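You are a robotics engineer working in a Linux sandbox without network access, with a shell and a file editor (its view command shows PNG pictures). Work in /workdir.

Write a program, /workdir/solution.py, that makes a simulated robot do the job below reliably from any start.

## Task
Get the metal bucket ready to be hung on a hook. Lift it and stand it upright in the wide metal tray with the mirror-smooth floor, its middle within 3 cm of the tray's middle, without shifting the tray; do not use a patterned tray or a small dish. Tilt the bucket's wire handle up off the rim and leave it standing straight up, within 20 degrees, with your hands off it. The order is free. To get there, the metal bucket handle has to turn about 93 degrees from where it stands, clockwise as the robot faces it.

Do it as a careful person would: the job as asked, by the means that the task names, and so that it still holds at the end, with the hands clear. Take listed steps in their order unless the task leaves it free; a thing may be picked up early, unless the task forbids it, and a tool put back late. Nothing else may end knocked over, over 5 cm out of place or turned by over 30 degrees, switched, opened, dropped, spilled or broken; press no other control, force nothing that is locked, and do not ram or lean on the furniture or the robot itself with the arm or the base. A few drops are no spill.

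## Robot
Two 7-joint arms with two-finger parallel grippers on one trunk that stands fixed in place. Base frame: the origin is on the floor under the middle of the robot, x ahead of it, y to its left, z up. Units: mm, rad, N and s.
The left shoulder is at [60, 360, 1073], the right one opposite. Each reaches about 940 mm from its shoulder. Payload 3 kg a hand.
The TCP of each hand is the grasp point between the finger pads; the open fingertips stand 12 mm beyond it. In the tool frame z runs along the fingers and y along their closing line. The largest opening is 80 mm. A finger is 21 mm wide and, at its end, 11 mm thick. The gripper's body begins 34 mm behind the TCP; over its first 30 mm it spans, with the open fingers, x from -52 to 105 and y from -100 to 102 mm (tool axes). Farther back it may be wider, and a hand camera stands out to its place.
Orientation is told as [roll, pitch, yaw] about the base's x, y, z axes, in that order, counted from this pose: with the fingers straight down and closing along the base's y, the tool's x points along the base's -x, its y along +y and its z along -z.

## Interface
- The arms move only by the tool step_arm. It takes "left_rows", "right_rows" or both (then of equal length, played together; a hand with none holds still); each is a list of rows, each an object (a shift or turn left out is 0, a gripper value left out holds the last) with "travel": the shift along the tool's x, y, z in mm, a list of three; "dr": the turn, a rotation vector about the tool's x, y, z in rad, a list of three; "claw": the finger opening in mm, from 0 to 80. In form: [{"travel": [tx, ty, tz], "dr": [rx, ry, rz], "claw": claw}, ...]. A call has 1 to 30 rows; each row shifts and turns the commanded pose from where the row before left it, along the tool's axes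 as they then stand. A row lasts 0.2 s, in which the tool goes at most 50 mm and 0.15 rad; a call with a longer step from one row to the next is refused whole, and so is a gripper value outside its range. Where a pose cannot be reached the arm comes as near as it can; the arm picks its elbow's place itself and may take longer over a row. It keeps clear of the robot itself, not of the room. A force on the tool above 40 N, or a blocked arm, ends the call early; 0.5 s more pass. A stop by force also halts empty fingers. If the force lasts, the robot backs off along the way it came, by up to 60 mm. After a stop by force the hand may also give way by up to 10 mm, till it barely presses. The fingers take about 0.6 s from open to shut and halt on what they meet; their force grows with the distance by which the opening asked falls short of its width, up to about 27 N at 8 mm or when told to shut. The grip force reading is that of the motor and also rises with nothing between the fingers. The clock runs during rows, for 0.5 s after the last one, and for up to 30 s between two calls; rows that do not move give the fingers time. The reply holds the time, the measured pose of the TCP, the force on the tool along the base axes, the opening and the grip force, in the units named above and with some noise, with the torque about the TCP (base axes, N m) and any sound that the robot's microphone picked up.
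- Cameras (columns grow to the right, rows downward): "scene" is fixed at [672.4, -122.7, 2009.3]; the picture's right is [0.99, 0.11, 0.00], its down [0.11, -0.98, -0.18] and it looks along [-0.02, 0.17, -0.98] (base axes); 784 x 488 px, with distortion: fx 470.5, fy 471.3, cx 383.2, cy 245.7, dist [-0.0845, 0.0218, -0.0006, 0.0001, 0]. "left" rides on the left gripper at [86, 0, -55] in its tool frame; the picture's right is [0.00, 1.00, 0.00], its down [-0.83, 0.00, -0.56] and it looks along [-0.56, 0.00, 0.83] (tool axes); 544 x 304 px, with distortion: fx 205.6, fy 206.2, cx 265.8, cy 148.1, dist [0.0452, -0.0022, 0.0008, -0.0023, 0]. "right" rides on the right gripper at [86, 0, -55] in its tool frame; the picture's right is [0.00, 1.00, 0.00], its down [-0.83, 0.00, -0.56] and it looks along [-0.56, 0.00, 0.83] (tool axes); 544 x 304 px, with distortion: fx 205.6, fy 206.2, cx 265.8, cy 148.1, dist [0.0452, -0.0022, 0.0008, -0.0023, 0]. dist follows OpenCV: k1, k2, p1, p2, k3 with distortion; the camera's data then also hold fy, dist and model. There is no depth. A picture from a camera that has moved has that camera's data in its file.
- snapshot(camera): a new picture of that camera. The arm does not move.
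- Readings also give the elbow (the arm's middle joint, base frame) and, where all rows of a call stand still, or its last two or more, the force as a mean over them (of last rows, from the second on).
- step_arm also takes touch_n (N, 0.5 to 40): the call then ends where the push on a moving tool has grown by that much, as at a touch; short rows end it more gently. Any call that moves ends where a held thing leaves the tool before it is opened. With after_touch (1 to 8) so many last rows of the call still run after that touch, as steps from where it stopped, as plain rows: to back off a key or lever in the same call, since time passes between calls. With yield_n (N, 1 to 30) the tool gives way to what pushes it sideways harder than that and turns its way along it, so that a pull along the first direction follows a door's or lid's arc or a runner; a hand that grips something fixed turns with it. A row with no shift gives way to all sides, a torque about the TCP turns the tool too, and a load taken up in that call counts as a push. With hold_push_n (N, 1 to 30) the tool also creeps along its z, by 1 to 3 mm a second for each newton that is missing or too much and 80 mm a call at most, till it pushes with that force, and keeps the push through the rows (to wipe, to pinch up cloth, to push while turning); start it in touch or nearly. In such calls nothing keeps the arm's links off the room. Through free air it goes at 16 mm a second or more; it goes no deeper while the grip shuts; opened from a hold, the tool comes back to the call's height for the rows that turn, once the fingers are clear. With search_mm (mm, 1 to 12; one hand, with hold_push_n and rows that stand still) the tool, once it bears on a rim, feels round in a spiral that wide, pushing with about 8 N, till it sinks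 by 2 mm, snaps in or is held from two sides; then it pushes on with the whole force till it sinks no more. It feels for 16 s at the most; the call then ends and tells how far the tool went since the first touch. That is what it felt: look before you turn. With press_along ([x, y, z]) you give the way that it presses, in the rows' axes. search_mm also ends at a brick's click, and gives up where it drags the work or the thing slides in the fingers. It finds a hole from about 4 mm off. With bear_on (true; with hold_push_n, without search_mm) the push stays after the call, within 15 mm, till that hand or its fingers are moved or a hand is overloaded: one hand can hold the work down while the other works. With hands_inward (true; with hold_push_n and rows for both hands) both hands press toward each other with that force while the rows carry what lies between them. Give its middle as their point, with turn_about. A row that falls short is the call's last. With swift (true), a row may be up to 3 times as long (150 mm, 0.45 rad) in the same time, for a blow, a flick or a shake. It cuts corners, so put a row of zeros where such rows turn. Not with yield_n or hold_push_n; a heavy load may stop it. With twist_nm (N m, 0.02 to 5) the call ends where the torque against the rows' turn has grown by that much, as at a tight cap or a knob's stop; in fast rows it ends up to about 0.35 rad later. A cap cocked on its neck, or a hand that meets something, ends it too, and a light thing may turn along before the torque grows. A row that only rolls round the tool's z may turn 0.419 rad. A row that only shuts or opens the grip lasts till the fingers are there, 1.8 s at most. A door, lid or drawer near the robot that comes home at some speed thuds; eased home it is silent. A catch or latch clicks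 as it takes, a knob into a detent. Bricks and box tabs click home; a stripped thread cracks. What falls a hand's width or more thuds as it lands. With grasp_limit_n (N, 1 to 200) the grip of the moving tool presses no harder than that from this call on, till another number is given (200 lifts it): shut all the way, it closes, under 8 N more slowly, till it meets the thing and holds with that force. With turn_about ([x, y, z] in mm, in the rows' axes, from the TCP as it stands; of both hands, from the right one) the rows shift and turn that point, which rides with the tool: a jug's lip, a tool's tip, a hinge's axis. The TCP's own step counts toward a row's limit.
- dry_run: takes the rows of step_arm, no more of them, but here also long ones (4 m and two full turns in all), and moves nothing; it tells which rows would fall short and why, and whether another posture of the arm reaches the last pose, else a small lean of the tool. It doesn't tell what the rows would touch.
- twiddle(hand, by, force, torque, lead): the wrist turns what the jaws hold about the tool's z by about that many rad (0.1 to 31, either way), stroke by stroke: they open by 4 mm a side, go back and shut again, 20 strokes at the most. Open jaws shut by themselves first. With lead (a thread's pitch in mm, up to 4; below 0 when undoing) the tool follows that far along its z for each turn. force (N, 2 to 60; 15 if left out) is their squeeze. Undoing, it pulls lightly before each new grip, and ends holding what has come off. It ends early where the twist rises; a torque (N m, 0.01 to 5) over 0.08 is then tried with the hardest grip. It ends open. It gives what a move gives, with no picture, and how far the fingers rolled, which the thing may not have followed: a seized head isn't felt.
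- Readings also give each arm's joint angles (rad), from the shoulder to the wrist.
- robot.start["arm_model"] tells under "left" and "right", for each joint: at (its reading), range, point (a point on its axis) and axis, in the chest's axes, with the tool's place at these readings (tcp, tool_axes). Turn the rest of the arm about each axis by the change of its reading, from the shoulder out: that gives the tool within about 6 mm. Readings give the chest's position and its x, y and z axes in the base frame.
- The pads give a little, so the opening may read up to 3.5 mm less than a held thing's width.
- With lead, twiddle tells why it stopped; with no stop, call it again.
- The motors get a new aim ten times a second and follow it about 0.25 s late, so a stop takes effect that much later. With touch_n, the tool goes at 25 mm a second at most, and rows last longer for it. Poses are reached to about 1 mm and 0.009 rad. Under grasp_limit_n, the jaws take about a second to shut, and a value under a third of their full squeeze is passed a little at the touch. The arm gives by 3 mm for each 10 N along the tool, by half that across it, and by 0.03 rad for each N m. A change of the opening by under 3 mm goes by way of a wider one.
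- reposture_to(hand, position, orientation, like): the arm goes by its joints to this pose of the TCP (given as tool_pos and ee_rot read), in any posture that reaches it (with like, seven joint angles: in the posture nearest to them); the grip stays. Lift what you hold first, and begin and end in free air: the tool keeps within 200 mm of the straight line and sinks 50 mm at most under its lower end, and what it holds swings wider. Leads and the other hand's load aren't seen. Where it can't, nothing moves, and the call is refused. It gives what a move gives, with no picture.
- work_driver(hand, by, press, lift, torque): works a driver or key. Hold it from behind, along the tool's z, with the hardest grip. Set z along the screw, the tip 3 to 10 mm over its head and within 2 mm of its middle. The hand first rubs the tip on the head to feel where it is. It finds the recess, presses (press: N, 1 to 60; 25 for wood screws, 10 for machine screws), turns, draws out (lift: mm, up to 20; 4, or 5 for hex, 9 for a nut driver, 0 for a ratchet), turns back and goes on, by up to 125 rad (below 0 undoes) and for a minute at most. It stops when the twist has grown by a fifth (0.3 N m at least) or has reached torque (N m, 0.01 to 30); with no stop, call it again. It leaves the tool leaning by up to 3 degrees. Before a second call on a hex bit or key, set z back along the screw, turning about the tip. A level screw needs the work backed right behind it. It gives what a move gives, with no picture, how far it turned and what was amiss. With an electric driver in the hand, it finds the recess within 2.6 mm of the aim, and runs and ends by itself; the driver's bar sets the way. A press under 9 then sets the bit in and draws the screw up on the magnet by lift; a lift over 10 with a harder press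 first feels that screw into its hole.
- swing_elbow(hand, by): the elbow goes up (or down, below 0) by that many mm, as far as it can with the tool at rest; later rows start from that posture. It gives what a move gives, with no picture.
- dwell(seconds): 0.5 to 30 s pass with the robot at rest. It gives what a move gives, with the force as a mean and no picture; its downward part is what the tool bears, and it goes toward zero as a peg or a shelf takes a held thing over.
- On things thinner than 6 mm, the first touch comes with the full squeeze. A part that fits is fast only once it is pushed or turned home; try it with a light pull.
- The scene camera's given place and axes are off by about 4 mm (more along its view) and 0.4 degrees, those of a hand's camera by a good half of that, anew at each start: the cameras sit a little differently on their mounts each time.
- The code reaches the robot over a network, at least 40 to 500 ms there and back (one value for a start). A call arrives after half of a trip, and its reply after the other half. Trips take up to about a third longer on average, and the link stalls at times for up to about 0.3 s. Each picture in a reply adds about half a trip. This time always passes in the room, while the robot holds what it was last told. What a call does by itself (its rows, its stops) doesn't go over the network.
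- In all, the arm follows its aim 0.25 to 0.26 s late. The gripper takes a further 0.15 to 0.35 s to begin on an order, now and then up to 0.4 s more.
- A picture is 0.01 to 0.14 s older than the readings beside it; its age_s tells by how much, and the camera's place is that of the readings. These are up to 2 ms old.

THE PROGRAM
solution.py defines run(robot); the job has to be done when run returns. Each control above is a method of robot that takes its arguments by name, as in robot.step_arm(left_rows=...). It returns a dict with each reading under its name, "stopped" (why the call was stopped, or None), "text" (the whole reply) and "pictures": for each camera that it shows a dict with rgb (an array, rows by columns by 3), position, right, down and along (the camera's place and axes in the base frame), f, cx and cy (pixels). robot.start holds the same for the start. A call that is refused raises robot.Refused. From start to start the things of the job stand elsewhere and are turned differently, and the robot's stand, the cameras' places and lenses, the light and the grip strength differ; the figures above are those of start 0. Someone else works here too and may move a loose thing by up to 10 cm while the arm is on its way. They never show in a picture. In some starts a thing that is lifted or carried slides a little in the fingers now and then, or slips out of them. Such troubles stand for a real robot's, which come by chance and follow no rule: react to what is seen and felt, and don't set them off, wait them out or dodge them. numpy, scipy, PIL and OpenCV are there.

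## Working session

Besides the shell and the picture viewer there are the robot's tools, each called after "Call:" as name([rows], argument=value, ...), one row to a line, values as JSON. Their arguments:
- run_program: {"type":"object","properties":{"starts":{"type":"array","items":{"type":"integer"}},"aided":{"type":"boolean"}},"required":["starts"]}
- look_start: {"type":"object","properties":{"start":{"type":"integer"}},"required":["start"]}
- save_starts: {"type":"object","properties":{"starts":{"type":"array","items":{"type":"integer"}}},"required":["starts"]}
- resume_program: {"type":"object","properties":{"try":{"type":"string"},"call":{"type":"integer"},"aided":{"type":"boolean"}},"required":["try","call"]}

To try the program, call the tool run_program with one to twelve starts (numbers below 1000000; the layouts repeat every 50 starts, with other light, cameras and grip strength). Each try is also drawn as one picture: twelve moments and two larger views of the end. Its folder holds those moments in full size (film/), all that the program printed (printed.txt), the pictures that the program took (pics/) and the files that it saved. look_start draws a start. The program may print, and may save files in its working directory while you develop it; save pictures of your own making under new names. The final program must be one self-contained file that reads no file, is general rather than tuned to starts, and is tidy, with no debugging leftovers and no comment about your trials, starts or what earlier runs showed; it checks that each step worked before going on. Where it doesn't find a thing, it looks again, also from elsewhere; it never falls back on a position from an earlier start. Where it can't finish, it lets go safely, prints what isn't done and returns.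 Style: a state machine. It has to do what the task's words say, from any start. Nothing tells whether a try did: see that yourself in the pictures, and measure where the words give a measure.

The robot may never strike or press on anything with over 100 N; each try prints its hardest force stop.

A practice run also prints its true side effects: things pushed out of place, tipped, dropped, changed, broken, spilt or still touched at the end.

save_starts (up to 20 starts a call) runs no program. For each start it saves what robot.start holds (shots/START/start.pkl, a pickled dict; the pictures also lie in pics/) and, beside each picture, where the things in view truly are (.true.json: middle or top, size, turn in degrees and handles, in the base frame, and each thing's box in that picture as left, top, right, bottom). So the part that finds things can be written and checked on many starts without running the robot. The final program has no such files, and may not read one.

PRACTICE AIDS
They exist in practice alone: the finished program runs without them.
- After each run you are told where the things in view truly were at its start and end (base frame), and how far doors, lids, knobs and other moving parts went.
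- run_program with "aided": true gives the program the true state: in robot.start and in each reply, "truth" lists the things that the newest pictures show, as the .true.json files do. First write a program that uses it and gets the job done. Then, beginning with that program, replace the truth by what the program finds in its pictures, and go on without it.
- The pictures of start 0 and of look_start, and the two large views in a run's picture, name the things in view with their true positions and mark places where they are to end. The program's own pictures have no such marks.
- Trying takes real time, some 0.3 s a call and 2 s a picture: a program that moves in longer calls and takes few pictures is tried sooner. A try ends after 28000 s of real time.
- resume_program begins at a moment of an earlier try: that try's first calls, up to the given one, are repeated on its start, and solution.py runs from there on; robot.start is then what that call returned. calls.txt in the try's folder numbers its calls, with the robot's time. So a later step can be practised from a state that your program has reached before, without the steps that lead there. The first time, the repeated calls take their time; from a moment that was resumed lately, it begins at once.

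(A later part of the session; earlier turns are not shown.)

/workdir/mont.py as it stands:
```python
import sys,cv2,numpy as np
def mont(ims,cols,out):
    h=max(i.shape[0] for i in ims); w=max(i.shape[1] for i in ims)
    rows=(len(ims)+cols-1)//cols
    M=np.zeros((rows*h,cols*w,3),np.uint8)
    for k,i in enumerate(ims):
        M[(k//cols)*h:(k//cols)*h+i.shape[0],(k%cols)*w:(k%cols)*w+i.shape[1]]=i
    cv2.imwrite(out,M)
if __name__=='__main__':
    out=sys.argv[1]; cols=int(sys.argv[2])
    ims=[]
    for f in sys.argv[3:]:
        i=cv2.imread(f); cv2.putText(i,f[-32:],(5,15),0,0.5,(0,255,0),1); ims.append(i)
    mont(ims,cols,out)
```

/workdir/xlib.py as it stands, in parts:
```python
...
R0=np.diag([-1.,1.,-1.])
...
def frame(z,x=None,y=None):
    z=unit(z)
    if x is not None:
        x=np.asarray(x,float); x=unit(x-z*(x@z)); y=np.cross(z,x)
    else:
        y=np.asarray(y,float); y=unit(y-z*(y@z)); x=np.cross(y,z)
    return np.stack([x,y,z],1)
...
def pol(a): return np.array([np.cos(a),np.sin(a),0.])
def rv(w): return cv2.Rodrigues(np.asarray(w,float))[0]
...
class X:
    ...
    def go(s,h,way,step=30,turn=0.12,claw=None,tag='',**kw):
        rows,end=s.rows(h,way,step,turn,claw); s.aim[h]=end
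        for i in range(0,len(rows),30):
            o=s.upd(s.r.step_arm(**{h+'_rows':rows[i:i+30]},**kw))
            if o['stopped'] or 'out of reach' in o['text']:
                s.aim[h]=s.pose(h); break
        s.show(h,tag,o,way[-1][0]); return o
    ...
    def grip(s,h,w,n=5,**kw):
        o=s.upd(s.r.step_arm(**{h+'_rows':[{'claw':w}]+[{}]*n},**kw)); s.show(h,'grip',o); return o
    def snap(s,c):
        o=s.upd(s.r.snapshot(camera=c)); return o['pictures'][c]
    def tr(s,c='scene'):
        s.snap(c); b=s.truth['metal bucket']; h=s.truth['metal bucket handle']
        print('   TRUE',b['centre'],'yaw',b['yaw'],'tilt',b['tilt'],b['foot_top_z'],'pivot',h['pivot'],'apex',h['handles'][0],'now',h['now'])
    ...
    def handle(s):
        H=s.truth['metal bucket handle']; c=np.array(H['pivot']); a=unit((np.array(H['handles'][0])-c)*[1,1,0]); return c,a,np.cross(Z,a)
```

```bash
cd /workdir; cut -c1-200 $(ls -d runs/*|tail -1)/printed.txt
```

```text
3.7 above l p=[518.9, 227.7, 1064.2] F=[0.5, 0.3, 0.3] T=[-0.01, -0.01, 0.01] w=45.1 err=[-0.71  1.16 -1.8 ]
[-0.14, -0.218, 0.401, 2.314, 0.099, 1.03, 2.004]
7.8 down l p=[519.1, 226.9, 985.0] F=[1.0, -0.2, -0.4] T=[0.02, -0.01, -0.01] w=45.1 err=[-0.51  0.36 -1.  ]
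13.6 grip l p=[519.9, 226.5, 985.6] F=[1.7, 2.1, -0.1] T=[0.05, -0.07, 0.01] w=21.6 
   TRUE [653.0, 258.0, 880.0] yaw -77.0 tilt 0 [750.0, 1010.0] pivot [653.0, 258.0, 990.0] apex [511.0, 224.0, 982.0] now 93.0
15.4 up l p=[518.4, 227.0, 989.7] F=[-1.8, 0.3, -1.5] T=[0.02, -0.01, 0.0] w=21.3 err=[-1.21  0.46 -2.3 ]
   TRUE [652.0, 257.0, 880.0] yaw -77.0 tilt 0 [750.0, 1010.0] pivot [652.0, 257.0, 990.0] apex [510.0, 225.0, 987.0] now 91.3
17.5 up l p=[519.7, 226.3, 997.6] F=[-0.6, -0.5, 0.7] T=[-0.02, -0.03, 0.0] w=20.6 err=[ 0.09 -0.24 -0.4 ]
      ['stopped in row 2 (left hand): the held thing left the tool; the commanded pose is now the measured one']
   TRUE [654.0, 257.0, 880.0] yaw -77.0 tilt 0 [750.0, 1010.0] pivot [654.0, 257.0, 990.0] apex [511.0, 224.0, 994.0] now 88.4
19.8 up l p=[518.9, 225.7, 1003.3] F=[-1.0, -0.2, -1.1] T=[0.03, -0.02, 0.0] w=19.3 err=[-0.71 -0.84 -0.7 ]
      ['stopped in row 3 (left hand): the held thing left the tool; the commanded pose is now the measured one']
   TRUE [653.0, 257.0, 880.0] yaw -77.0 tilt 0 [750.0, 1010.0] pivot [653.0, 257.0, 990.0] apex [512.0, 224.0, 1000.0] now 86.2
21.8 up l p=[519.1, 225.7, 1007.2] F=[-1.2, -1.4, 0.7] T=[-0.02, -0.04, 0.01] w=18.5 err=[-0.51 -0.84 -2.8 ]
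      ['stopped in row 3 (left hand): the held thing left the tool; the commanded pose is now the measured one']
   TRUE [653.0, 257.0, 880.0] yaw -77.0 tilt 0 [750.0, 1010.0] pivot [653.0, 257.0, 990.0] apex [512.0, 224.0, 1003.0] now 84.9
23.8 up l p=[518.3, 226.7, 1012.8] F=[-3.2, 0.2, 0.1] T=[0.04, 0.0, -0.01] w=16.5 err=[-1.31  0.16 -3.2 ]
      ['stopped in row 3 (left hand): the held thing left the tool; the commanded pose is now the measured one']
   TRUE [654.0, 257.0, 880.0] yaw -77.0 tilt 0 [750.0, 1010.0] pivot [654.0, 257.0, 990.0] apex [512.0, 224.0, 1008.0] now 83.0
26.5 up l p=[519.8, 225.9, 1022.3] F=[-0.2, -0.3, 0.0] T=[-0.01, 0.0, 0.01] w=0.0 err=[ 0.19 -0.64  0.3 ]
   TRUE [659.0, 258.0, 880.0] yaw -77.0 tilt 0 [750.0, 1010.0] pivot [659.0, 258.0, 990.0] apex [517.0, 224.0, 982.0] now 93.0
28.2 up l p=[516.9, 226.4, 1026.4] F=[-0.2, 0.6, -0.3] T=[0.0, 0.01, 0.0] w=0.0 err=[0.21 0.54 0.4 ]
   TRUE [659.0, 258.0, 880.0] yaw -77.0 tilt 0 [750.0, 1010.0] pivot [659.0, 258.0, 990.0] apex [517.0, 224.0, 982.0] now 93.0
31.3 grip l p=[517.0, 226.4, 1026.4] F=[-0.4, 0.8, -0.1] T=[-0.01, -0.02, 0.02] w=0.0 
   TRUE [659.0, 258.0, 880.0] yaw -77.0 tilt 0 [750.0, 1010.0] pivot [659.0, 258.0, 990.0] apex [517.0, 224.0, 982.0] now 93.0
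33.5 arc l p=[526.3, 228.9, 1054.9] F=[-0.6, 0.3, 0.5] T=[0.01, 0.03, 0.02] w=0.0 err=[0.19 0.85 0.2 ]
   TRUE [659.0, 258.0, 880.0] yaw -77.0 tilt 0 [750.0, 1010.0] pivot [659.0, 258.0, 990.0] apex [517.0, 224.0, 982.0] now 93.0
36.0 arc l p=[546.4, 232.6, 1086.2] F=[-0.3, -1.0, 0.1] T=[0.0, -0.01, 0.02] w=0.0 err=[ 0.34 -0.08 -0.65]
   TRUE [659.0, 258.0, 880.0] yaw -77.0 tilt 0 [750.0, 1010.0] pivot [659.0, 258.0, 990.0] apex [517.0, 224.0, 982.0] now 93.0
38.2 arc l p=[574.0, 238.5, 1112.4] F=[-1.1, 0.0, -0.7] T=[-0.01, 0.0, 0.0] w=0.0 err=[ 0.57 -0.54 -0.2 ]
   TRUE [659.0, 258.0, 880.0] yaw -77.0 tilt 0 [750.0, 1010.0] pivot [659.0, 258.0, 990.0] apex [517.0, 224.0, 982.0] now 93.0
40.6 arc l p=[607.0, 247.1, 1130.8] F=[-0.1, -0.1, 0.9] T=[0.03, -0.03, 0.01] w=0.0 err=[0.64 0.4  0.6 ]
   TRUE [659.0, 258.0, 880.0] yaw -77.0 tilt 0 [750.0, 1010.0] pivot [659.0, 258.0, 990.0] apex [517.0, 224.0, 982.0] now 93.0
43.5 arc l p=[655.6, 258.7, 1139.4] F=[0.4, 1.0, 0.1] T=[-0.03, -0.01, 0.01] w=0.0 err=[0.6 0.7 0.4]
   TRUE [659.0, 258.0, 880.0] yaw -77.0 tilt 0 [750.0, 1010.0] pivot [659.0, 258.0, 990.0] apex [517.0, 224.0, 982.0] now 93.0
46.4 grip l p=[655.5, 258.7, 1139.5] F=[0.6, -0.1, 0.7] T=[0.0, -0.04, 0.01] w=29.9 
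   TRUE [659.0, 258.0, 880.0] yaw -77.0 tilt 0 [750.0, 1010.0] pivot [659.0, 258.0, 990.0] apex [517.0, 224.0, 982.0] now 93.0
48.1 deeper l p=[655.6, 257.5, 1131.0] F=[0.1, 0.3, 0.5] T=[0.0, 0.01, 0.02] w=29.9 err=[ 0.6 -0.5  1. ]
50.9 grip l p=[655.7, 257.7, 1130.5] F=[-0.3, 0.6, -0.4] T=[-0.01, 0.02, 0.0] w=0.0 
   TRUE [659.0, 258.0, 880.0] yaw -77.0 tilt 0 [750.0, 1010.0] pivot [659.0, 258.0, 990.0] apex [517.0, 224.0, 982.0] now 93.0
53.6 lift l p=[655.3, 257.3, 1180.2] F=[0.1, -0.9, 0.2] T=[0.0, -0.01, 0.04] w=0.0 err=[ 0.3 -0.7  0.2]
   TRUE [659.0, 258.0, 880.0] yaw -77.0 tilt 0 [750.0, 1010.0] pivot [659.0, 258.0, 990.0] apex [517.0, 224.0, 982.0] now 93.0
56.1 grip l p=[655.4, 257.5, 1180.1] F=[-0.4, -0.7, -0.6] T=[-0.01, -0.02, 0.01] w=0.0 
59.6 carry l p=[655.2, 158.2, 1178.7] F=[-0.2, -0.1, 0.9] T=[-0.02, -0.03, -0.03] w=0.0 err=[ 0.2  0.2 -1.3]
   TRUE [659.0, 258.0, 880.0] yaw -77.0 tilt 0 [750.0, 1010.0] pivot [659.0, 258.0, 990.0] apex [517.0, 224.0, 982.0] now 93.0
62.1 grip l p=[655.2, 158.6, 1178.9] F=[-0.2, 0.1, -0.6] T=[-0.01, -0.01, -0.01] w=0.0 
   TRUE [659.0, 258.0, 880.0] yaw -77.0 tilt 0 [750.0, 1010.0] pivot [659.0, 258.0, 990.0] apex [517.0, 224.0, 982.0] now 93.0
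65.4 down l p=[653.7, 158.6, 1130.7] F=[0.7, 0.1, -0.4] T=[0.03, 0.01, 0.01] w=0.0 err=[-1.3  0.6  0.7]
   TRUE [659.0, 258.0, 880.0] yaw -77.0 tilt 0 [750.0, 1010.0] pivot [659.0, 258.0, 990.0] apex [517.0, 224.0, 982.0] now 93.0
68.3 grip l p=[653.6, 158.7, 1130.9] F=[-0.1, 0.2, -0.2] T=[0.0, -0.01, -0.02] w=30.0 
69.5  l p=[653.6, 157.2, 1190.5] F=[0.0, -0.8, 0.6] T=[-0.01, 0.05, -0.04] w=30.0 err=[-1.4 -0.8  0.5]
   TRUE [659.0, 258.0, 880.0] yaw -77.0 tilt 0 [750.0, 1010.0] pivot [659.0, 258.0, 990.0] apex [517.0, 224.0, 982.0] now 93.0
```

```bash
cd /workdir; d=runs/005_start1/pics; ls $d | grep left.png | tr '\n' ' '; python3 - <<'E'
import cv2,glob,numpy as np
from mont import mont
fs=sorted(glob.glob('runs/005_start1/pics/*left.png'))[1:10]
ims=[]
for f in fs:
    i=cv2.imread(f)[160:304,170:370]; i=cv2.resize(i,None,fx=2.6,fy=2.6,interpolation=cv2.INTER_CUBIC); i=(255*(i/255.)**0.55).astype(np.uint8); cv2.putText(i,f[-12:],(5,15),0,0.5,(0,255,0),1); ims.append(i)
mont(ims,3,'v/a.png')
E
```

```text
000_left.png 004_left.png 007_left.png 009_left.png 011_left.png 014_left.png 016_left.png 018_left.png 021_left.png 023_left.png 025_left.png 028_left.png 030_left.png 033_left.png 035_left.png 038_left.png 040_left.png 044_left.png 046_left.png 051_left.png 054_left.png 056_left.png 
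```

View /workdir/v/a.png

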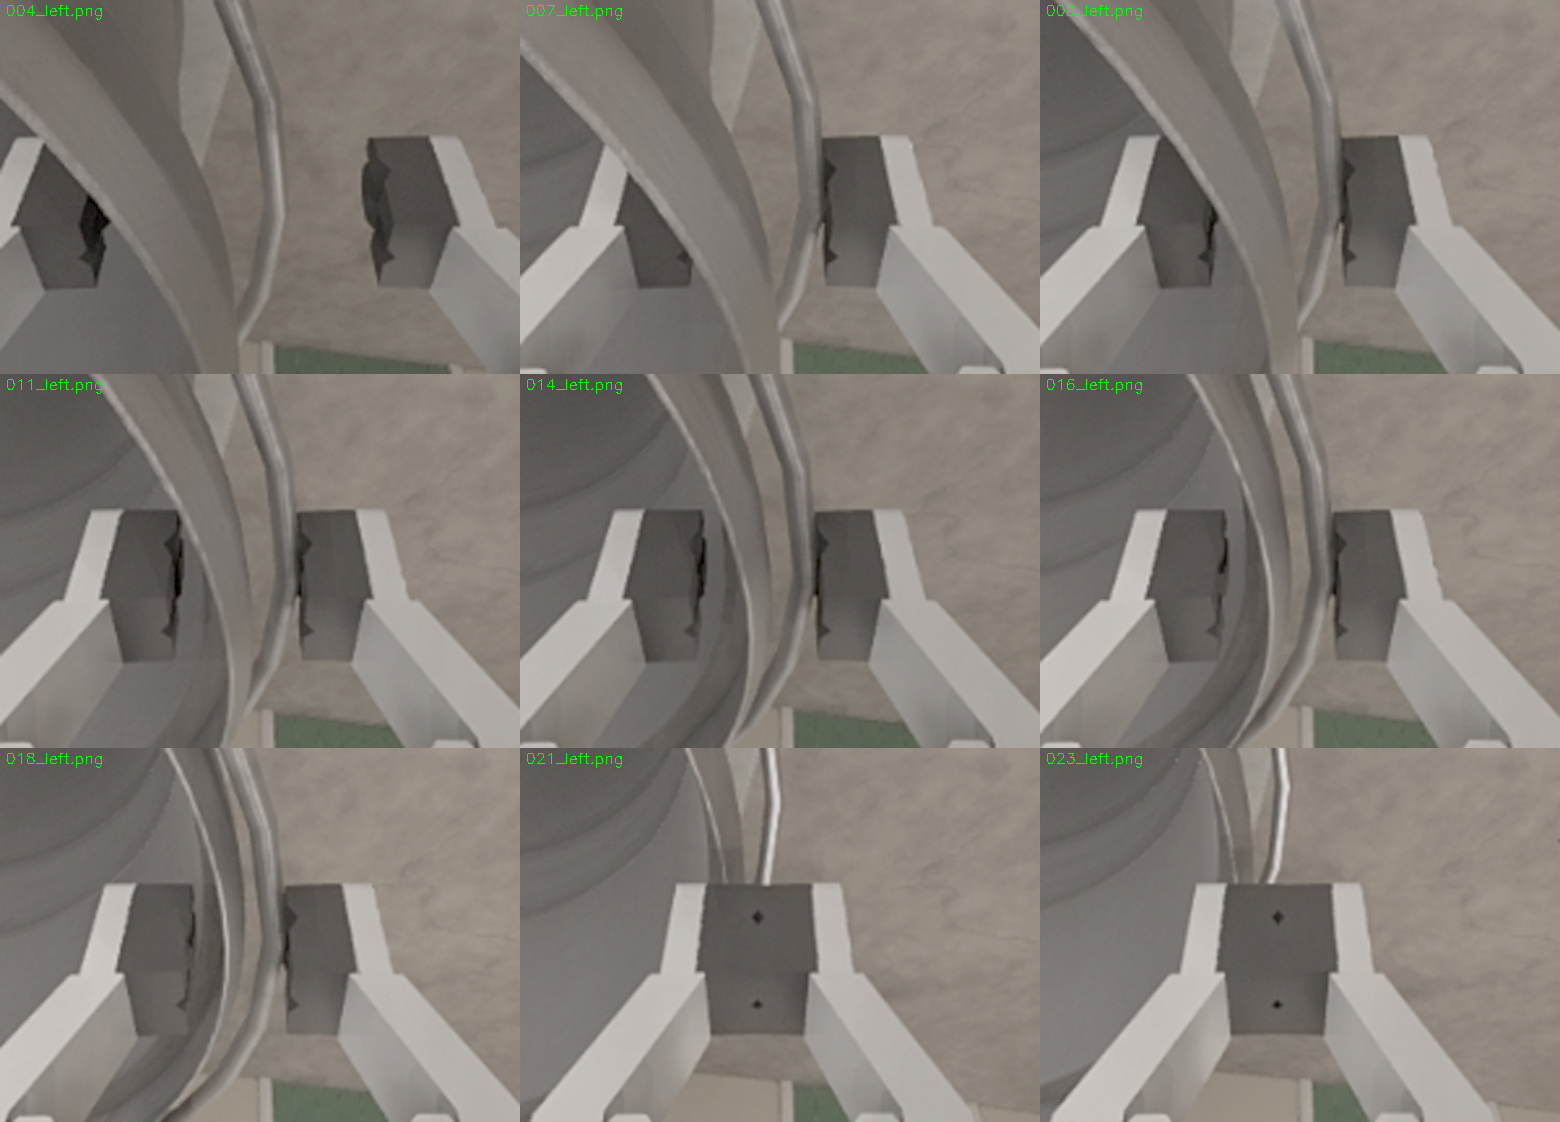

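```bash
cd /workdir; cat > e4.py <<'E'
def scoop(x,h,beta,sign,w=50):
    c,a,t=x.handle(); b=np.radians(beta)
    def F(b):
        z=-a*np.cos(b)-Z*np.sin(b); u=-a*np.sin(b)+Z*np.cos(b); return frame(z,y=u*sign),z,u
    R,z,u=F(b)
    def at(r,hgt): return c+a*r+Z*hgt-12*z+u*w/2
    d=(146+2*np.sin(b)-138)/np.cos(b); h0=-8-2*np.cos(b)-d*np.sin(b)
    x.go(h,[(at(160,70),R)],claw=w,tag='pre'); print(x.last[h+'_joint angles'])
    x.go(h,[(at(158,h0-4),R),(at(138,h0-4),R)],step=10,tag='in'); x.tr(h)
    for k in range(1,6):
        x.go(h,[(at(138,h0+k*10),R)],step=4,tag='rise'); x.tr(h)
    for th in (25,40,55,70,80,90):
        W=c+146*(a*np.cos(np.radians(th))+Z*np.sin(np.radians(th)))
        x.go(h,[(W+u*(w/2-2)+z*4,R)],step=8,tag='arc'); x.tr(h)
    W=c+146*Z
    x.grip(h,w,2); x.tr(h)
    x.go(h,[(W,R)],step=5,tag='centre'); x.tr(h)
    x.grip(h,0); x.tr(h)
    x.go(h,[(W+Z*50,R)],step=6,tag='lift'); x.grip(h,0); x.tr(h); x.snap('scene')
    return W,R,z
def run(robot):
    x=X(robot); h='left'
    x.go('right',[([380,-480,1300],R0)])
    c,a,t=x.handle()
    az0=np.radians(-105); turn=np.radians(-143); goal=np.array([690,105,0.])
    def pose(s):
        cc=c*[1,1,0]*(1-s)+goal*s; e=pol(az0+turn*s)
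        return cc+e*136+Z*(c[2]+13),frame(-Z,y=-e)
    p,R=pose(0)
    x.go(h,[(p+Z*70,R)],claw=45,tag='above'); print(x.last['left_joint angles'])
    x.go(h,[(p,R)],step=10,touch_n=6,tag='down'); x.grip(h,0); x.tr(h)
    for k in range(6):
        x.go(h,[pose((k*4+j+1)/24) for j in range(4)],step=10,turn=.06,tag='turn'); x.tr(h)
    x.grip(h,45); x.go(h,[(x.aim[h][0]+Z*100,None)]); x.tr()
    x.go(h,[([450,450,1250],None)]); 
    h='right'
    W,R,z=scoop(x,h,45,1)
    T=np.array(x.truth['plain metal tray']['centre']); T[2]=W[2]
    x.go(h,[(T+Z*50,R)],step=12,tag='carry'); x.tr(h); x.grip(h,0); x.tr(h)
    x.go(h,[(T+Z*4,R)],step=4,tag='down'); x.tr(h)
    x.grip(h,25); x.tr(h); x.go(h,[(x.aim[h][0]-z*60,R)],step=10); x.tr()
E
cat xlib.py e4.py > solution.py
```

```text
(no output)
```

Call:
run_program(starts=[3], aided=true)

```text
start 3: the program ran to its end; ended at 83 s after 66 calls; force stops 0; side effects: none; picture: runs/006_start3/film.png
truly, at the start (base frame, mm): metal bucket middle [775.0, 244.0, 883.0], turned 91.0 degrees; plain metal tray middle [679.0, -191.0, 765.0], turned -172.0 degrees; metal bucket handle middle [865.0, 245.0, 990.0], turned to 93.0 degrees (shut 93.0, open -93.0)
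truly, at the end (base frame, mm): metal bucket middle [685.0, -185.0, 885.0], turned -57.0 degrees; plain metal tray middle [679.0, -191.0, 765.0], turned -172.0 degrees; metal bucket handle middle [682.0, -187.0, 1088.0], turned to 2.1 degrees (shut 93.0, open -93.0)
truly, parts that move: metal bucket handle turns from 93 (shut) to -93 (open) degrees: 93 at the start, -0.7 to 93 on the way, 2.1 at the end
0.16 -0.12]
   TRUE [682.0, 103.0, 880.0] yaw -56.0 tilt 0 [750.0, 1010.0] pivot [682.0, 103.0, 990.0] apex [662.0, 90.0, 1134.0] now 9.6
57.7 arc r p=[697.4, 114.7, 1148.6] F=[-0.4, -0.3, 0.7] T=[-0.01, -0.01, 0.01] w=49.8 err=[-0.51  0.14 -0.84]
   TRUE [682.0, 103.0, 880.0] yaw -56.0 tilt 0 [750.0, 1010.0] pivot [682.0, 103.0, 990.0] apex [683.0, 104.0, 1136.0] now -0.6
59.0 grip r p=[697.3, 114.7, 1148.9] F=[0.3, 1.0, -1.0] T=[0.03, -0.02, -0.03] w=49.8 
   TRUE [682.0, 103.0, 880.0] yaw -56.0 tilt 0 [750.0, 1010.0] pivot [682.0, 103.0, 990.0] apex [684.0, 104.0, 1136.0] now -0.7
60.7 centre r p=[681.5, 104.8, 1136.7] F=[0.1, 0.8, 0.4] T=[-0.04, 0.02, 0.02] w=49.8 err=[-0.5  0.8  0.7]
   TRUE [682.0, 103.0, 880.0] yaw -56.0 tilt 0 [750.0, 1010.0] pivot [682.0, 103.0, 990.0] apex [684.0, 104.0, 1136.0] now -0.7
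63.2 grip r p=[681.4, 104.6, 1136.6] F=[0.4, -0.8, -0.3] T=[-0.16, -0.05, 0.03] w=4.4 
   TRUE [682.0, 103.0, 880.0] yaw -56.0 tilt 0 [750.0, 1010.0] pivot [682.0, 103.0, 990.0] apex [683.0, 104.0, 1136.0] now -0.6
65.9 lift r p=[681.9, 105.1, 1186.0] F=[-0.2, 0.0, -9.7] T=[-0.05, 0.07, 0.02] w=4.3 err=[-0.1  1.1  0. ]
67.6 grip r p=[682.0, 105.1, 1186.0] F=[0.6, 1.0, -9.5] T=[-0.05, 0.09, -0.01] w=4.3 
   TRUE [687.0, 110.0, 929.0] yaw -57.0 tilt 1 [798.0, 1061.0] pivot [687.0, 109.0, 1039.0] apex [684.0, 105.0, 1185.0] now 1.9
73.4 carry r p=[679.4, -190.8, 1186.6] F=[-0.3, 0.4, -10.4] T=[0.0, 0.04, 0.01] w=4.3 err=[0.4 0.2 0.6]
   TRUE [685.0, -186.0, 930.0] yaw -57.0 tilt 1 [798.0, 1062.0] pivot [686.0, -187.0, 1040.0] apex [681.0, -191.0, 1186.0] now 2.7
75.3 grip r p=[679.3, -190.8, 1186.8] F=[0.0, -0.4, -10.1] T=[-0.07, 0.03, 0.0] w=4.3 
   TRUE [685.0, -186.0, 930.0] yaw -57.0 tilt 1 [799.0, 1062.0] pivot [686.0, -187.0, 1040.0] apex [682.0, -191.0, 1186.0] now 2.6
78.4 down r p=[678.9, -190.8, 1142.5] F=[-0.6, 0.9, -8.0] T=[-0.05, -0.01, 0.0] w=4.3 err=[-0.1  0.2  2.5]
   TRUE [685.0, -186.0, 886.0] yaw -57.0 tilt 0 [755.0, 1017.0] pivot [686.0, -186.0, 996.0] apex [681.0, -191.0, 1142.0] now 2.6
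80.7 grip r p=[679.9, -190.9, 1141.4] F=[0.3, 0.1, 0.2] T=[0.0, 0.02, -0.01] w=24.7 
   TRUE [685.0, -185.0, 885.0] yaw -57.0 tilt 0 [755.0, 1015.0] pivot [685.0, -185.0, 995.0] apex [680.0, -188.0, 1141.0] now 2.1
82.5  r p=[644.6, -215.2, 1182.6] F=[0.1, 0.9, 0.4] T=[0.06, 0.01, 0.01] w=24.7 err=[ 0.95 -0.73  0.17]
   TRUE [685.0, -185.0, 885.0] yaw -57.0 tilt 0 [755.0, 1015.0] pivot [685.0, -185.0, 995.0] apex [680.0, -188.0, 1141.0] now 2.1
```

```bash
cd /workdir; cut -c1-200 $(ls -d runs/*|tail -1)/printed.txt
```

```text
3.6  r p=[378.3, -481.7, 1299.3] F=[0.7, 0.3, -0.1] T=[-0.02, -0.04, 0.0] w=80.0 err=[-1.7 -1.7 -0.7]
7.2 above l p=[736.4, 113.2, 1076.8] F=[0.1, 0.3, 0.2] T=[-0.04, -0.01, -0.04] w=44.9 err=[-0.4   0.57  0.8 ]
[0.236, 0.576, 0.164, 1.236, -0.093, 1.339, 0.141]
10.6 down l p=[736.0, 112.2, 1006.5] F=[0.5, -0.2, 0.0] T=[0.02, 0.01, 0.01] w=44.9 err=[-0.8  -0.43  0.5 ]
12.8 grip l p=[736.4, 113.8, 1007.4] F=[-1.2, 2.2, 1.5] T=[0.26, -0.08, 0.23] w=9.7 
   TRUE [783.0, 241.0, 883.0] yaw 87.0 tilt 1 [750.0, 1016.0] pivot [781.0, 240.0, 993.0] apex [926.0, 232.0, 988.0] now 93.0
15.1 turn l p=[673.5, 115.2, 1006.3] F=[0.6, 2.4, 0.4] T=[0.28, -0.26, 0.16] w=9.7 err=[0.45 0.31 0.3 ]
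   TRUE [768.0, 213.0, 883.0] yaw 63.0 tilt 1 [748.0, 1017.0] pivot [765.0, 213.0, 993.0] apex [895.0, 146.0, 988.0] now 93.0
17.4 turn l p=[624.7, 134.8, 1006.6] F=[1.0, 0.2, 0.2] T=[0.03, -0.43, 0.3] w=9.7 err=[ 0.85 -0.42  0.6 ]
   TRUE [750.0, 188.0, 883.0] yaw 39.0 tilt 1 [750.0, 1016.0] pivot [748.0, 188.0, 993.0] apex [840.0, 75.0, 986.0] now 93.0
19.6 turn l p=[595.6, 165.9, 1006.4] F=[1.6, 1.3, 0.8] T=[0.01, -0.35, 0.35] w=9.6 err=[ 0.35 -0.3   0.4 ]
   TRUE [731.0, 167.0, 883.0] yaw 16.0 tilt 1 [749.0, 1016.0] pivot [730.0, 166.0, 993.0] apex [769.0, 26.0, 984.0] now 93.0
22.0 turn l p=[590.8, 197.9, 1006.5] F=[2.5, 0.6, 0.1] T=[-0.31, -0.32, 0.36] w=9.6 err=[ 0.99 -0.69  0.5 ]
   TRUE [716.0, 145.0, 882.0] yaw -8.0 tilt 1 [748.0, 1016.0] pivot [714.0, 144.0, 992.0] apex [693.0, 0.0, 983.0] now 93.0
24.3 turn l p=[606.8, 222.9, 1006.5] F=[1.8, -0.1, 0.1] T=[-0.18, -0.14, 0.48] w=9.5 err=[ 0.69 -0.02  0.5 ]
   TRUE [696.0, 123.0, 880.0] yaw -32.0 tilt 0 [750.0, 1010.0] pivot [696.0, 123.0, 990.0] apex [618.0, 0.0, 982.0] now 93.0
26.6 turn l p=[639.3, 231.2, 1006.7] F=[2.4, 0.7, 0.1] T=[-0.25, -0.02, 0.37] w=9.0 err=[0.25 0.1  0.7 ]
   TRUE [682.0, 104.0, 880.0] yaw -56.0 tilt 0 [750.0, 1010.0] pivot [682.0, 104.0, 990.0] apex [561.0, 23.0, 982.0] now 93.0
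29.6 grip l p=[639.2, 230.8, 1006.9] F=[-0.3, -0.3, -0.6] T=[-0.01, 0.0, 0.01] w=45.4 
31.0  l p=[640.0, 231.7, 1107.2] F=[0.4, 1.4, -0.9] T=[0.04, 0.02, -0.02] w=45.4 err=[0.95 0.6  1.2 ]
   TRUE [682.0, 104.0, 880.0] yaw -56.0 tilt 0 [750.0, 1010.0] pivot [682.0, 104.0, 990.0] apex [560.0, 23.0, 982.0] now 93.0
33.8  l p=[450.2, 450.8, 1250.2] F=[0.5, 0.3, 0.0] T=[-0.04, 0.04, 0.04] w=45.4 err=[0.2 0.8 0.2]
38.5 pre r p=[555.4, 20.8, 1087.1] F=[-0.2, 0.1, -0.3] T=[0.0, 0.0, -0.03] w=50.2 err=[-0.96  0.22  0.94]
[0.087, 0.024, 0.506, 2.318, -0.492, 0.028, 2.058]
41.7 in r p=[573.7, 32.3, 993.8] F=[-0.1, -0.5, -0.3] T=[0.01, 0.02, 0.0] w=50.2 err=[-0.99 -0.45  0.47]
   TRUE [682.0, 104.0, 880.0] yaw -56.0 tilt 0 [750.0, 1010.0] pivot [682.0, 104.0, 990.0] apex [560.0, 23.0, 982.0] now 93.0
43.2 rise r p=[573.7, 32.0, 1008.6] F=[-2.0, -0.1, -0.6] T=[-0.05, 0.03, 0.01] w=50.3 err=[-0.99 -0.75  1.27]
   TRUE [682.0, 104.0, 880.0] yaw -56.0 tilt 0 [750.0, 1010.0] pivot [682.0, 104.0, 990.0] apex [560.0, 23.0, 992.0] now 89.2
44.5 rise r p=[573.9, 32.4, 1018.6] F=[-0.9, -0.4, -0.9] T=[0.0, 0.0, 0.01] w=50.1 err=[-0.79 -0.35  1.27]
   TRUE [682.0, 104.0, 880.0] yaw -56.0 tilt 0 [750.0, 1010.0] pivot [682.0, 104.0, 990.0] apex [561.0, 23.0, 1002.0] now 85.2
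45.8 rise r p=[573.1, 32.5, 1029.1] F=[-0.6, 0.0, -0.6] T=[0.04, 0.02, 0.0] w=50.1 err=[-1.59 -0.25  1.77]
   TRUE [682.0, 104.0, 880.0] yaw -56.0 tilt 0 [750.0, 1010.0] pivot [682.0, 104.0, 990.0] apex [562.0, 23.0, 1011.0] now 81.8
47.0 rise r p=[573.6, 32.2, 1039.1] F=[0.3, -0.6, -0.4] T=[0.02, 0.0, 0.0] w=50.1 err=[-1.09 -0.55  1.77]
   TRUE [682.0, 103.0, 880.0] yaw -56.0 tilt 0 [750.0, 1010.0] pivot [682.0, 103.0, 990.0] apex [564.0, 24.0, 1020.0] now 78.2
48.3 rise r p=[572.6, 33.3, 1049.1] F=[0.2, 0.0, 0.1] T=[-0.05, -0.04, -0.01] w=50.1 err=[-2.09  0.55  1.77]
   TRUE [682.0, 103.0, 880.0] yaw -56.0 tilt 0 [750.0, 1010.0] pivot [682.0, 103.0, 990.0] apex [565.0, 25.0, 1028.0] now 75.1
49.6 arc r p=[586.8, 42.3, 1066.7] F=[0.6, -0.6, -0.6] T=[-0.03, 0.02, 0.03] w=50.1 err=[-0.87  0.93  1.56]
   TRUE [682.0, 103.0, 880.0] yaw -56.0 tilt 0 [750.0, 1010.0] pivot [682.0, 103.0, 990.0] apex [573.0, 30.0, 1052.0] now 64.7
51.3 arc r p=[603.9, 51.8, 1097.8] F=[-0.3, -0.4, -0.4] T=[-0.04, -0.03, -0.02] w=50.1 err=[-0.83 -0.9   0.52]
   TRUE [682.0, 103.0, 880.0] yaw -56.0 tilt 0 [750.0, 1010.0] pivot [682.0, 103.0, 990.0] apex [589.0, 41.0, 1084.0] now 50.0
53.0 arc r p=[627.9, 68.8, 1123.7] F=[0.7, 0.3, -0.6] T=[0.02, 0.04, -0.01] w=49.8 err=[-0.24  0.56  0.67]
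   TRUE [682.0, 103.0, 880.0] yaw -56.0 tilt 0 [750.0, 1010.0] pivot [682.0, 103.0, 990.0] apex [613.0, 57.0, 1110.0] now 34.6
54.8 arc r p=[655.9, 87.8, 1140.9] F=[-0.2, 0.3, -0.3] T=[0.02, -0.03, 0.01] w=49.8 err=[-0.4   0.86  0.27]
   TRUE [682.0, 103.0, 880.0] yaw -56.0 tilt 0 [750.0, 1010.0] pivot [682.0, 103.0, 990.0] apex [642.0, 76.0, 1128.0] now 19.4
56.2 arc r p=[676.0, 100.7, 1147.1] F=[-0.3, -0.5, 0.2] T=[-0.05, -0.03, 0.01] w=49.8 err=[-0.78  0.16 -0.12]
   TRUE [682.0, 103.0, 880.0] yaw -56.0 tilt 0 [750.0, 1010.0] pivot [682.0, 103.0, 990.0] apex [662.0, 90.0, 1134.0] now 9.6
57.7 arc r p=[697.4, 114.7, 1148.6] F=[-0.4, -0.3, 0.7] T=[-0.01, -0.01, 0.01] w=49.8 err=[-0.51  0.14 -0.84]
   TRUE [682.0, 103.0, 880.0] yaw -56.0 tilt 0 [750.0, 1010.0] pivot [682.0, 103.0, 990.0] apex [683.0, 104.0, 1136.0] now -0.6
59.0 grip r p=[697.3, 114.7, 1148.9] F=[0.3, 1.0, -1.0] T=[0.03, -0.02, -0.03] w=49.8 
   TRUE [682.0, 103.0, 880.0] yaw -56.0 tilt 0 [750.0, 1010.0] pivot [682.0, 103.0, 990.0] apex [684.0, 104.0, 1136.0] now -0.7
60.7 centre r p=[681.5, 104.8, 1136.7] F=[0.1, 0.8, 0.4] T=[-0.04, 0.02, 0.02] w=49.8 err=[-0.5  0.8  0.7]
   TRUE [682.0, 103.0, 880.0] yaw -56.0 tilt 0 [750.0, 1010.0] pivot [682.0, 103.0, 990.0] apex [684.0, 104.0, 1136.0] now -0.7
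63.2 grip r p=[681.4, 104.6, 1136.6] F=[0.4, -0.8, -0.3] T=[-0.16, -0.05, 0.03] w=4.4 
   TRUE [682.0, 103.0, 880.0] yaw -56.0 tilt 0 [750.0, 1010.0] pivot [682.0, 103.0, 990.0] apex [683.0, 104.0, 1136.0] now -0.6
65.9 lift r p=[681.9, 105.1, 1186.0] F=[-0.2, 0.0, -9.7] T=[-0.05, 0.07, 0.02] w=4.3 err=[-0.1  1.1  0. ]
67.6 grip r p=[682.0, 105.1, 1186.0] F=[0.6, 1.0, -9.5] T=[-0.05, 0.09, -0.01] w=4.3 
   TRUE [687.0, 110.0, 929.0] yaw -57.0 tilt 1 [798.0, 1061.0] pivot [687.0, 109.0, 1039.0] apex [684.0, 105.0, 1185.0] now 1.9
73.4 carry r p=[679.4, -190.8, 1186.6] F=[-0.3, 0.4, -10.4] T=[0.0, 0.04, 0.01] w=4.3 err=[0.4 0.2 0.6]
   TRUE [685.0, -186.0, 930.0] yaw -57.0 tilt 1 [798.0, 1062.0] pivot [686.0, -187.0, 1040.0] apex [681.0, -191.0, 1186.0] now 2.7
75.3 grip r p=[679.3, -190.8, 1186.8] F=[0.0, -0.4, -10.1] T=[-0.07, 0.03, 0.0] w=4.3 
   TRUE [685.0, -186.0, 930.0] yaw -57.0 tilt 1 [799.0, 1062.0] pivot [686.0, -187.0, 1040.0] apex [682.0, -191.0, 1186.0] now 2.6
78.4 down r p=[678.9, -190.8, 1142.5] F=[-0.6, 0.9, -8.0] T=[-0.05, -0.01, 0.0] w=4.3 err=[-0.1  0.2  2.5]
   TRUE [685.0, -186.0, 886.0] yaw -57.0 tilt 0 [755.0, 1017.0] pivot [686.0, -186.0, 996.0] apex [681.0, -191.0, 1142.0] now 2.6
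80.7 grip r p=[679.9, -190.9, 1141.4] F=[0.3, 0.1, 0.2] T=[0.0, 0.02, -0.01] w=24.7 
   TRUE [685.0, -185.0, 885.0] yaw -57.0 tilt 0 [755.0, 1015.0] pivot [685.0, -185.0, 995.0] apex [680.0, -188.0, 1141.0] now 2.1
82.5  r p=[644.6, -215.2, 1182.6] F=[0.1, 0.9, 0.4] T=[0.06, 0.01, 0.01] w=24.7 err=[ 0.95 -0.73  0.17]
   TRUE [685.0, -185.0, 885.0] yaw -57.0 tilt 0 [755.0, 1015.0] pivot [685.0, -185.0, 995.0] apex [680.0, -188.0, 1141.0] now 2.1
```

```bash
cd /workdir; cat > e5.py <<'E'
def run(robot):
    x=X(robot); h='right'
    x.go('left',[([380,480,1300],R0)]); x.go('right',[([420,-400,1250],rv([0,0,1.0])@R0)])
    S=np.array([60,-360,0.])
    def F(head,b):
        a=-pol(head); z=-a*np.cos(b)-Z*np.sin(b); u=-a*np.sin(b)+Z*np.cos(b); return frame(z,y=-u)
    def dry(way):
        rows,_=x.rows(h,way,step=1e4,turn=10)
        o=robot.dry_run(right_rows=rows); t=o['text']
        return 'ok' if 'every row' in t else t.split(':')[1].split('(')[0].replace(' ','').replace('row','').split(',')[0]+'/'+t.split('(')[1].split(':')[1][:22].strip()
    for c in ([620,90],[700,100],[800,60],[650,280]):
        c=np.array(c+[990.]); h0=np.arctan2(*(c-S)[1::-1])
        for bt in (0,15,30):
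            res=[]
            for d in (-60,-30,0,30,60):
                hd=h0+np.radians(d); a=-pol(hd); b=np.radians(45); B=np.radians(bt)
                way=[(c+a*170+Z*110,F(hd,b)),(c+a*130+Z*5,F(hd,b)),(c+a*130+Z*60,F(hd,b)),(c+a*60+Z*140,F(hd,b)),(c+Z*146,F(hd,B)),(c+Z*196,F(hd,B))]
                res.append(dry(way))
            print('stage',c,bt,res)
    c=np.array([700,100,990.]); h0=np.arctan2(*(c-S)[1::-1]); a=-pol(h0); b=np.radians(45)
    for T in ([560,-250],[620,-250],[720,-250],[850,-250]):
        T=np.array(T+[1140.]); h1=np.arctan2(*(T-S)[1::-1])
        for bt in (0,15,30):
            res=[]; B=np.radians(bt)
            for d in (-30,0,30,60):
                R=F(h1+np.radians(d),B)
                way=[(c+a*170+Z*110,F(h0,b)),(c+a*130+Z*5,F(h0,b)),(c+Z*146,F(h0,b)),(c+Z*196,F(h0,B)),(T+Z*46,R),(T,R),(T-R[:,2]*70,R)]
                res.append(dry(way))
            print('tray',T,bt,res)
E
cat xlib.py e5.py > solution.py
```

```text
(no output)
```

Call:
run_program(starts=[3], aided=true)

```text
start 3: the program ran to its end; ended at 12 s after 110 calls; force stops 0; side effects: none; picture: runs/007_start3/film.png
truly, at the start (base frame, mm): metal bucket middle [775.0, 244.0, 883.0], turned 91.0 degrees; plain metal tray middle [679.0, -191.0, 765.0], turned -172.0 degrees; metal bucket handle middle [865.0, 245.0, 990.0], turned to 93.0 degrees (shut 93.0, open -93.0)
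truly, at the end (base frame, mm): metal bucket middle [775.0, 244.0, 883.0], turned 91.0 degrees; plain metal tray middle [679.0, -191.0, 765.0], turned -172.0 degrees; metal bucket handle middle [865.0, 245.0, 990.0], turned to 93.0 degrees (shut 93.0, open -93.0)
truly, parts that move: metal bucket handle turns from 93 (shut) to -93 (open) degrees: 93 at the start, 93 to 93 on the way, 93 at the end
1.6  l p=[380.3, 479.3, 1299.8] F=[-0.5, -0.3, 0.1] T=[0.03, 0.02, 0.0] w=80.0 err=[ 0.3 -0.7 -0.2]
4.6  r p=[419.5, -399.1, 1249.6] F=[-0.9, 0.2, 0.5] T=[-0.06, 0.02, -0.01] w=80.0 err=[-0.5  0.9 -0.4]
stage [620.  90. 990.] 0 ['ok', 'ok', '5/joint 6 at its end', 'ok', 'ok']
stage [620.  90. 990.] 15 ['ok', 'ok', 'ok', 'ok', 'ok']
stage [620.  90. 990.] 30 ['ok', 'ok', 'ok', 'ok', 'ok']
stage [700. 100. 990.] 0 ['ok', 'ok', '5/joint 5 at its end', 'ok', 'ok']
stage [700. 100. 990.] 15 ['ok', 'ok', 'ok', 'ok', 'ok']
stage [700. 100. 990.] 30 ['ok', 'ok', 'ok', 'ok', 'ok']
stage [800.  60. 990.] 0 ['ok', 'ok', '5/joint 6 at its end', 'ok', 'ok']
stage [800.  60. 990.] 15 ['ok', 'ok', 'ok', 'ok', 'ok']
stage [800.  60. 990.] 30 ['ok', 'ok', 'ok', 'ok', 'ok']
stage [650. 280. 990.] 0 ['4/the arm is stretched;', 'ok', 'ok', 'ok', '4/the arm is stretched;']
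stage [650. 280. 990.] 15 ['4/the arm is stretched;', 'ok', 'ok', 'ok', '4/the arm is stretched;']
stage [650. 280. 990.] 30 ['4/the arm is stretched;', 'ok', 'ok', 'ok', '4/the arm is stretched;']
tray [ 560. -250. 1140.] 0 ['ok', '6/joint 5 at its end', 'ok', 'ok']
tray [ 560. -250. 1140.] 15 ['ok', 'ok', 'ok', 'ok']
tray [ 560. -250. 1140.] 30 ['ok', 'ok', 'ok', 'ok']
tray [ 620. -250. 1140.] 0 ['ok', '6/joint 5 at its end', 'ok', 'ok']
tray [ 620. -250. 1140.] 15 ['ok', 'ok', 'ok', 'ok']
tray [ 620. -250. 1140.] 30 ['ok', 'ok', 'ok', 'ok']
tray [ 720. -250. 1140.] 0 ['ok', '6/joint 5 at its end', 'ok', 'ok']
tray [ 720. -250. 1140.] 15 ['ok', 'ok', 'ok', 'ok']
tray [ 720. -250. 1140.] 30 ['ok', 'ok', 'ok', 'ok']
tray [ 850. -250. 1140.] 0 ['ok', '6/joint 5 at its end', 'ok', 'ok']
tray [ 850. -250. 1140.] 15 ['ok', 'ok', 'ok', 'ok']
tray [ 850. -250. 1140.] 30 ['ok', 'ok', 'ok', 'ok']
```

```bash
cd /workdir; cut -c1-250 $(ls -d runs/*|tail -1)/printed.txt
```

```text
1.6  l p=[380.3, 479.3, 1299.8] F=[-0.5, -0.3, 0.1] T=[0.03, 0.02, 0.0] w=80.0 err=[ 0.3 -0.7 -0.2]
4.6  r p=[419.5, -399.1, 1249.6] F=[-0.9, 0.2, 0.5] T=[-0.06, 0.02, -0.01] w=80.0 err=[-0.5  0.9 -0.4]
stage [620.  90. 990.] 0 ['ok', 'ok', '5/joint 6 at its end', 'ok', 'ok']
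stage [620.  90. 990.] 15 ['ok', 'ok', 'ok', 'ok', 'ok']
stage [620.  90. 990.] 30 ['ok', 'ok', 'ok', 'ok', 'ok']
stage [700. 100. 990.] 0 ['ok', 'ok', '5/joint 5 at its end', 'ok', 'ok']
stage [700. 100. 990.] 15 ['ok', 'ok', 'ok', 'ok', 'ok']
stage [700. 100. 990.] 30 ['ok', 'ok', 'ok', 'ok', 'ok']
stage [800.  60. 990.] 0 ['ok', 'ok', '5/joint 6 at its end', 'ok', 'ok']
stage [800.  60. 990.] 15 ['ok', 'ok', 'ok', 'ok', 'ok']
stage [800.  60. 990.] 30 ['ok', 'ok', 'ok', 'ok', 'ok']
stage [650. 280. 990.] 0 ['4/the arm is stretched;', 'ok', 'ok', 'ok', '4/the arm is stretched;']
stage [650. 280. 990.] 15 ['4/the arm is stretched;', 'ok', 'ok', 'ok', '4/the arm is stretched;']
stage [650. 280. 990.] 30 ['4/the arm is stretched;', 'ok', 'ok', 'ok', '4/the arm is stretched;']
tray [ 560. -250. 1140.] 0 ['ok', '6/joint 5 at its end', 'ok', 'ok']
tray [ 560. -250. 1140.] 15 ['ok', 'ok', 'ok', 'ok']
tray [ 560. -250. 1140.] 30 ['ok', 'ok', 'ok', 'ok']
tray [ 620. -250. 1140.] 0 ['ok', '6/joint 5 at its end', 'ok', 'ok']
tray [ 620. -250. 1140.] 15 ['ok', 'ok', 'ok', 'ok']
tray [ 620. -250. 1140.] 30 ['ok', 'ok', 'ok', 'ok']
tray [ 720. -250. 1140.] 0 ['ok', '6/joint 5 at its end', 'ok', 'ok']
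tray [ 720. -250. 1140.] 15 ['ok', 'ok', 'ok', 'ok']
tray [ 720. -250. 1140.] 30 ['ok', 'ok', 'ok', 'ok']
tray [ 850. -250. 1140.] 0 ['ok', '6/joint 5 at its end', 'ok', 'ok']
tray [ 850. -250. 1140.] 15 ['ok', 'ok', 'ok', 'ok']
tray [ 850. -250. 1140.] 30 ['ok', 'ok', 'ok', 'ok']
```

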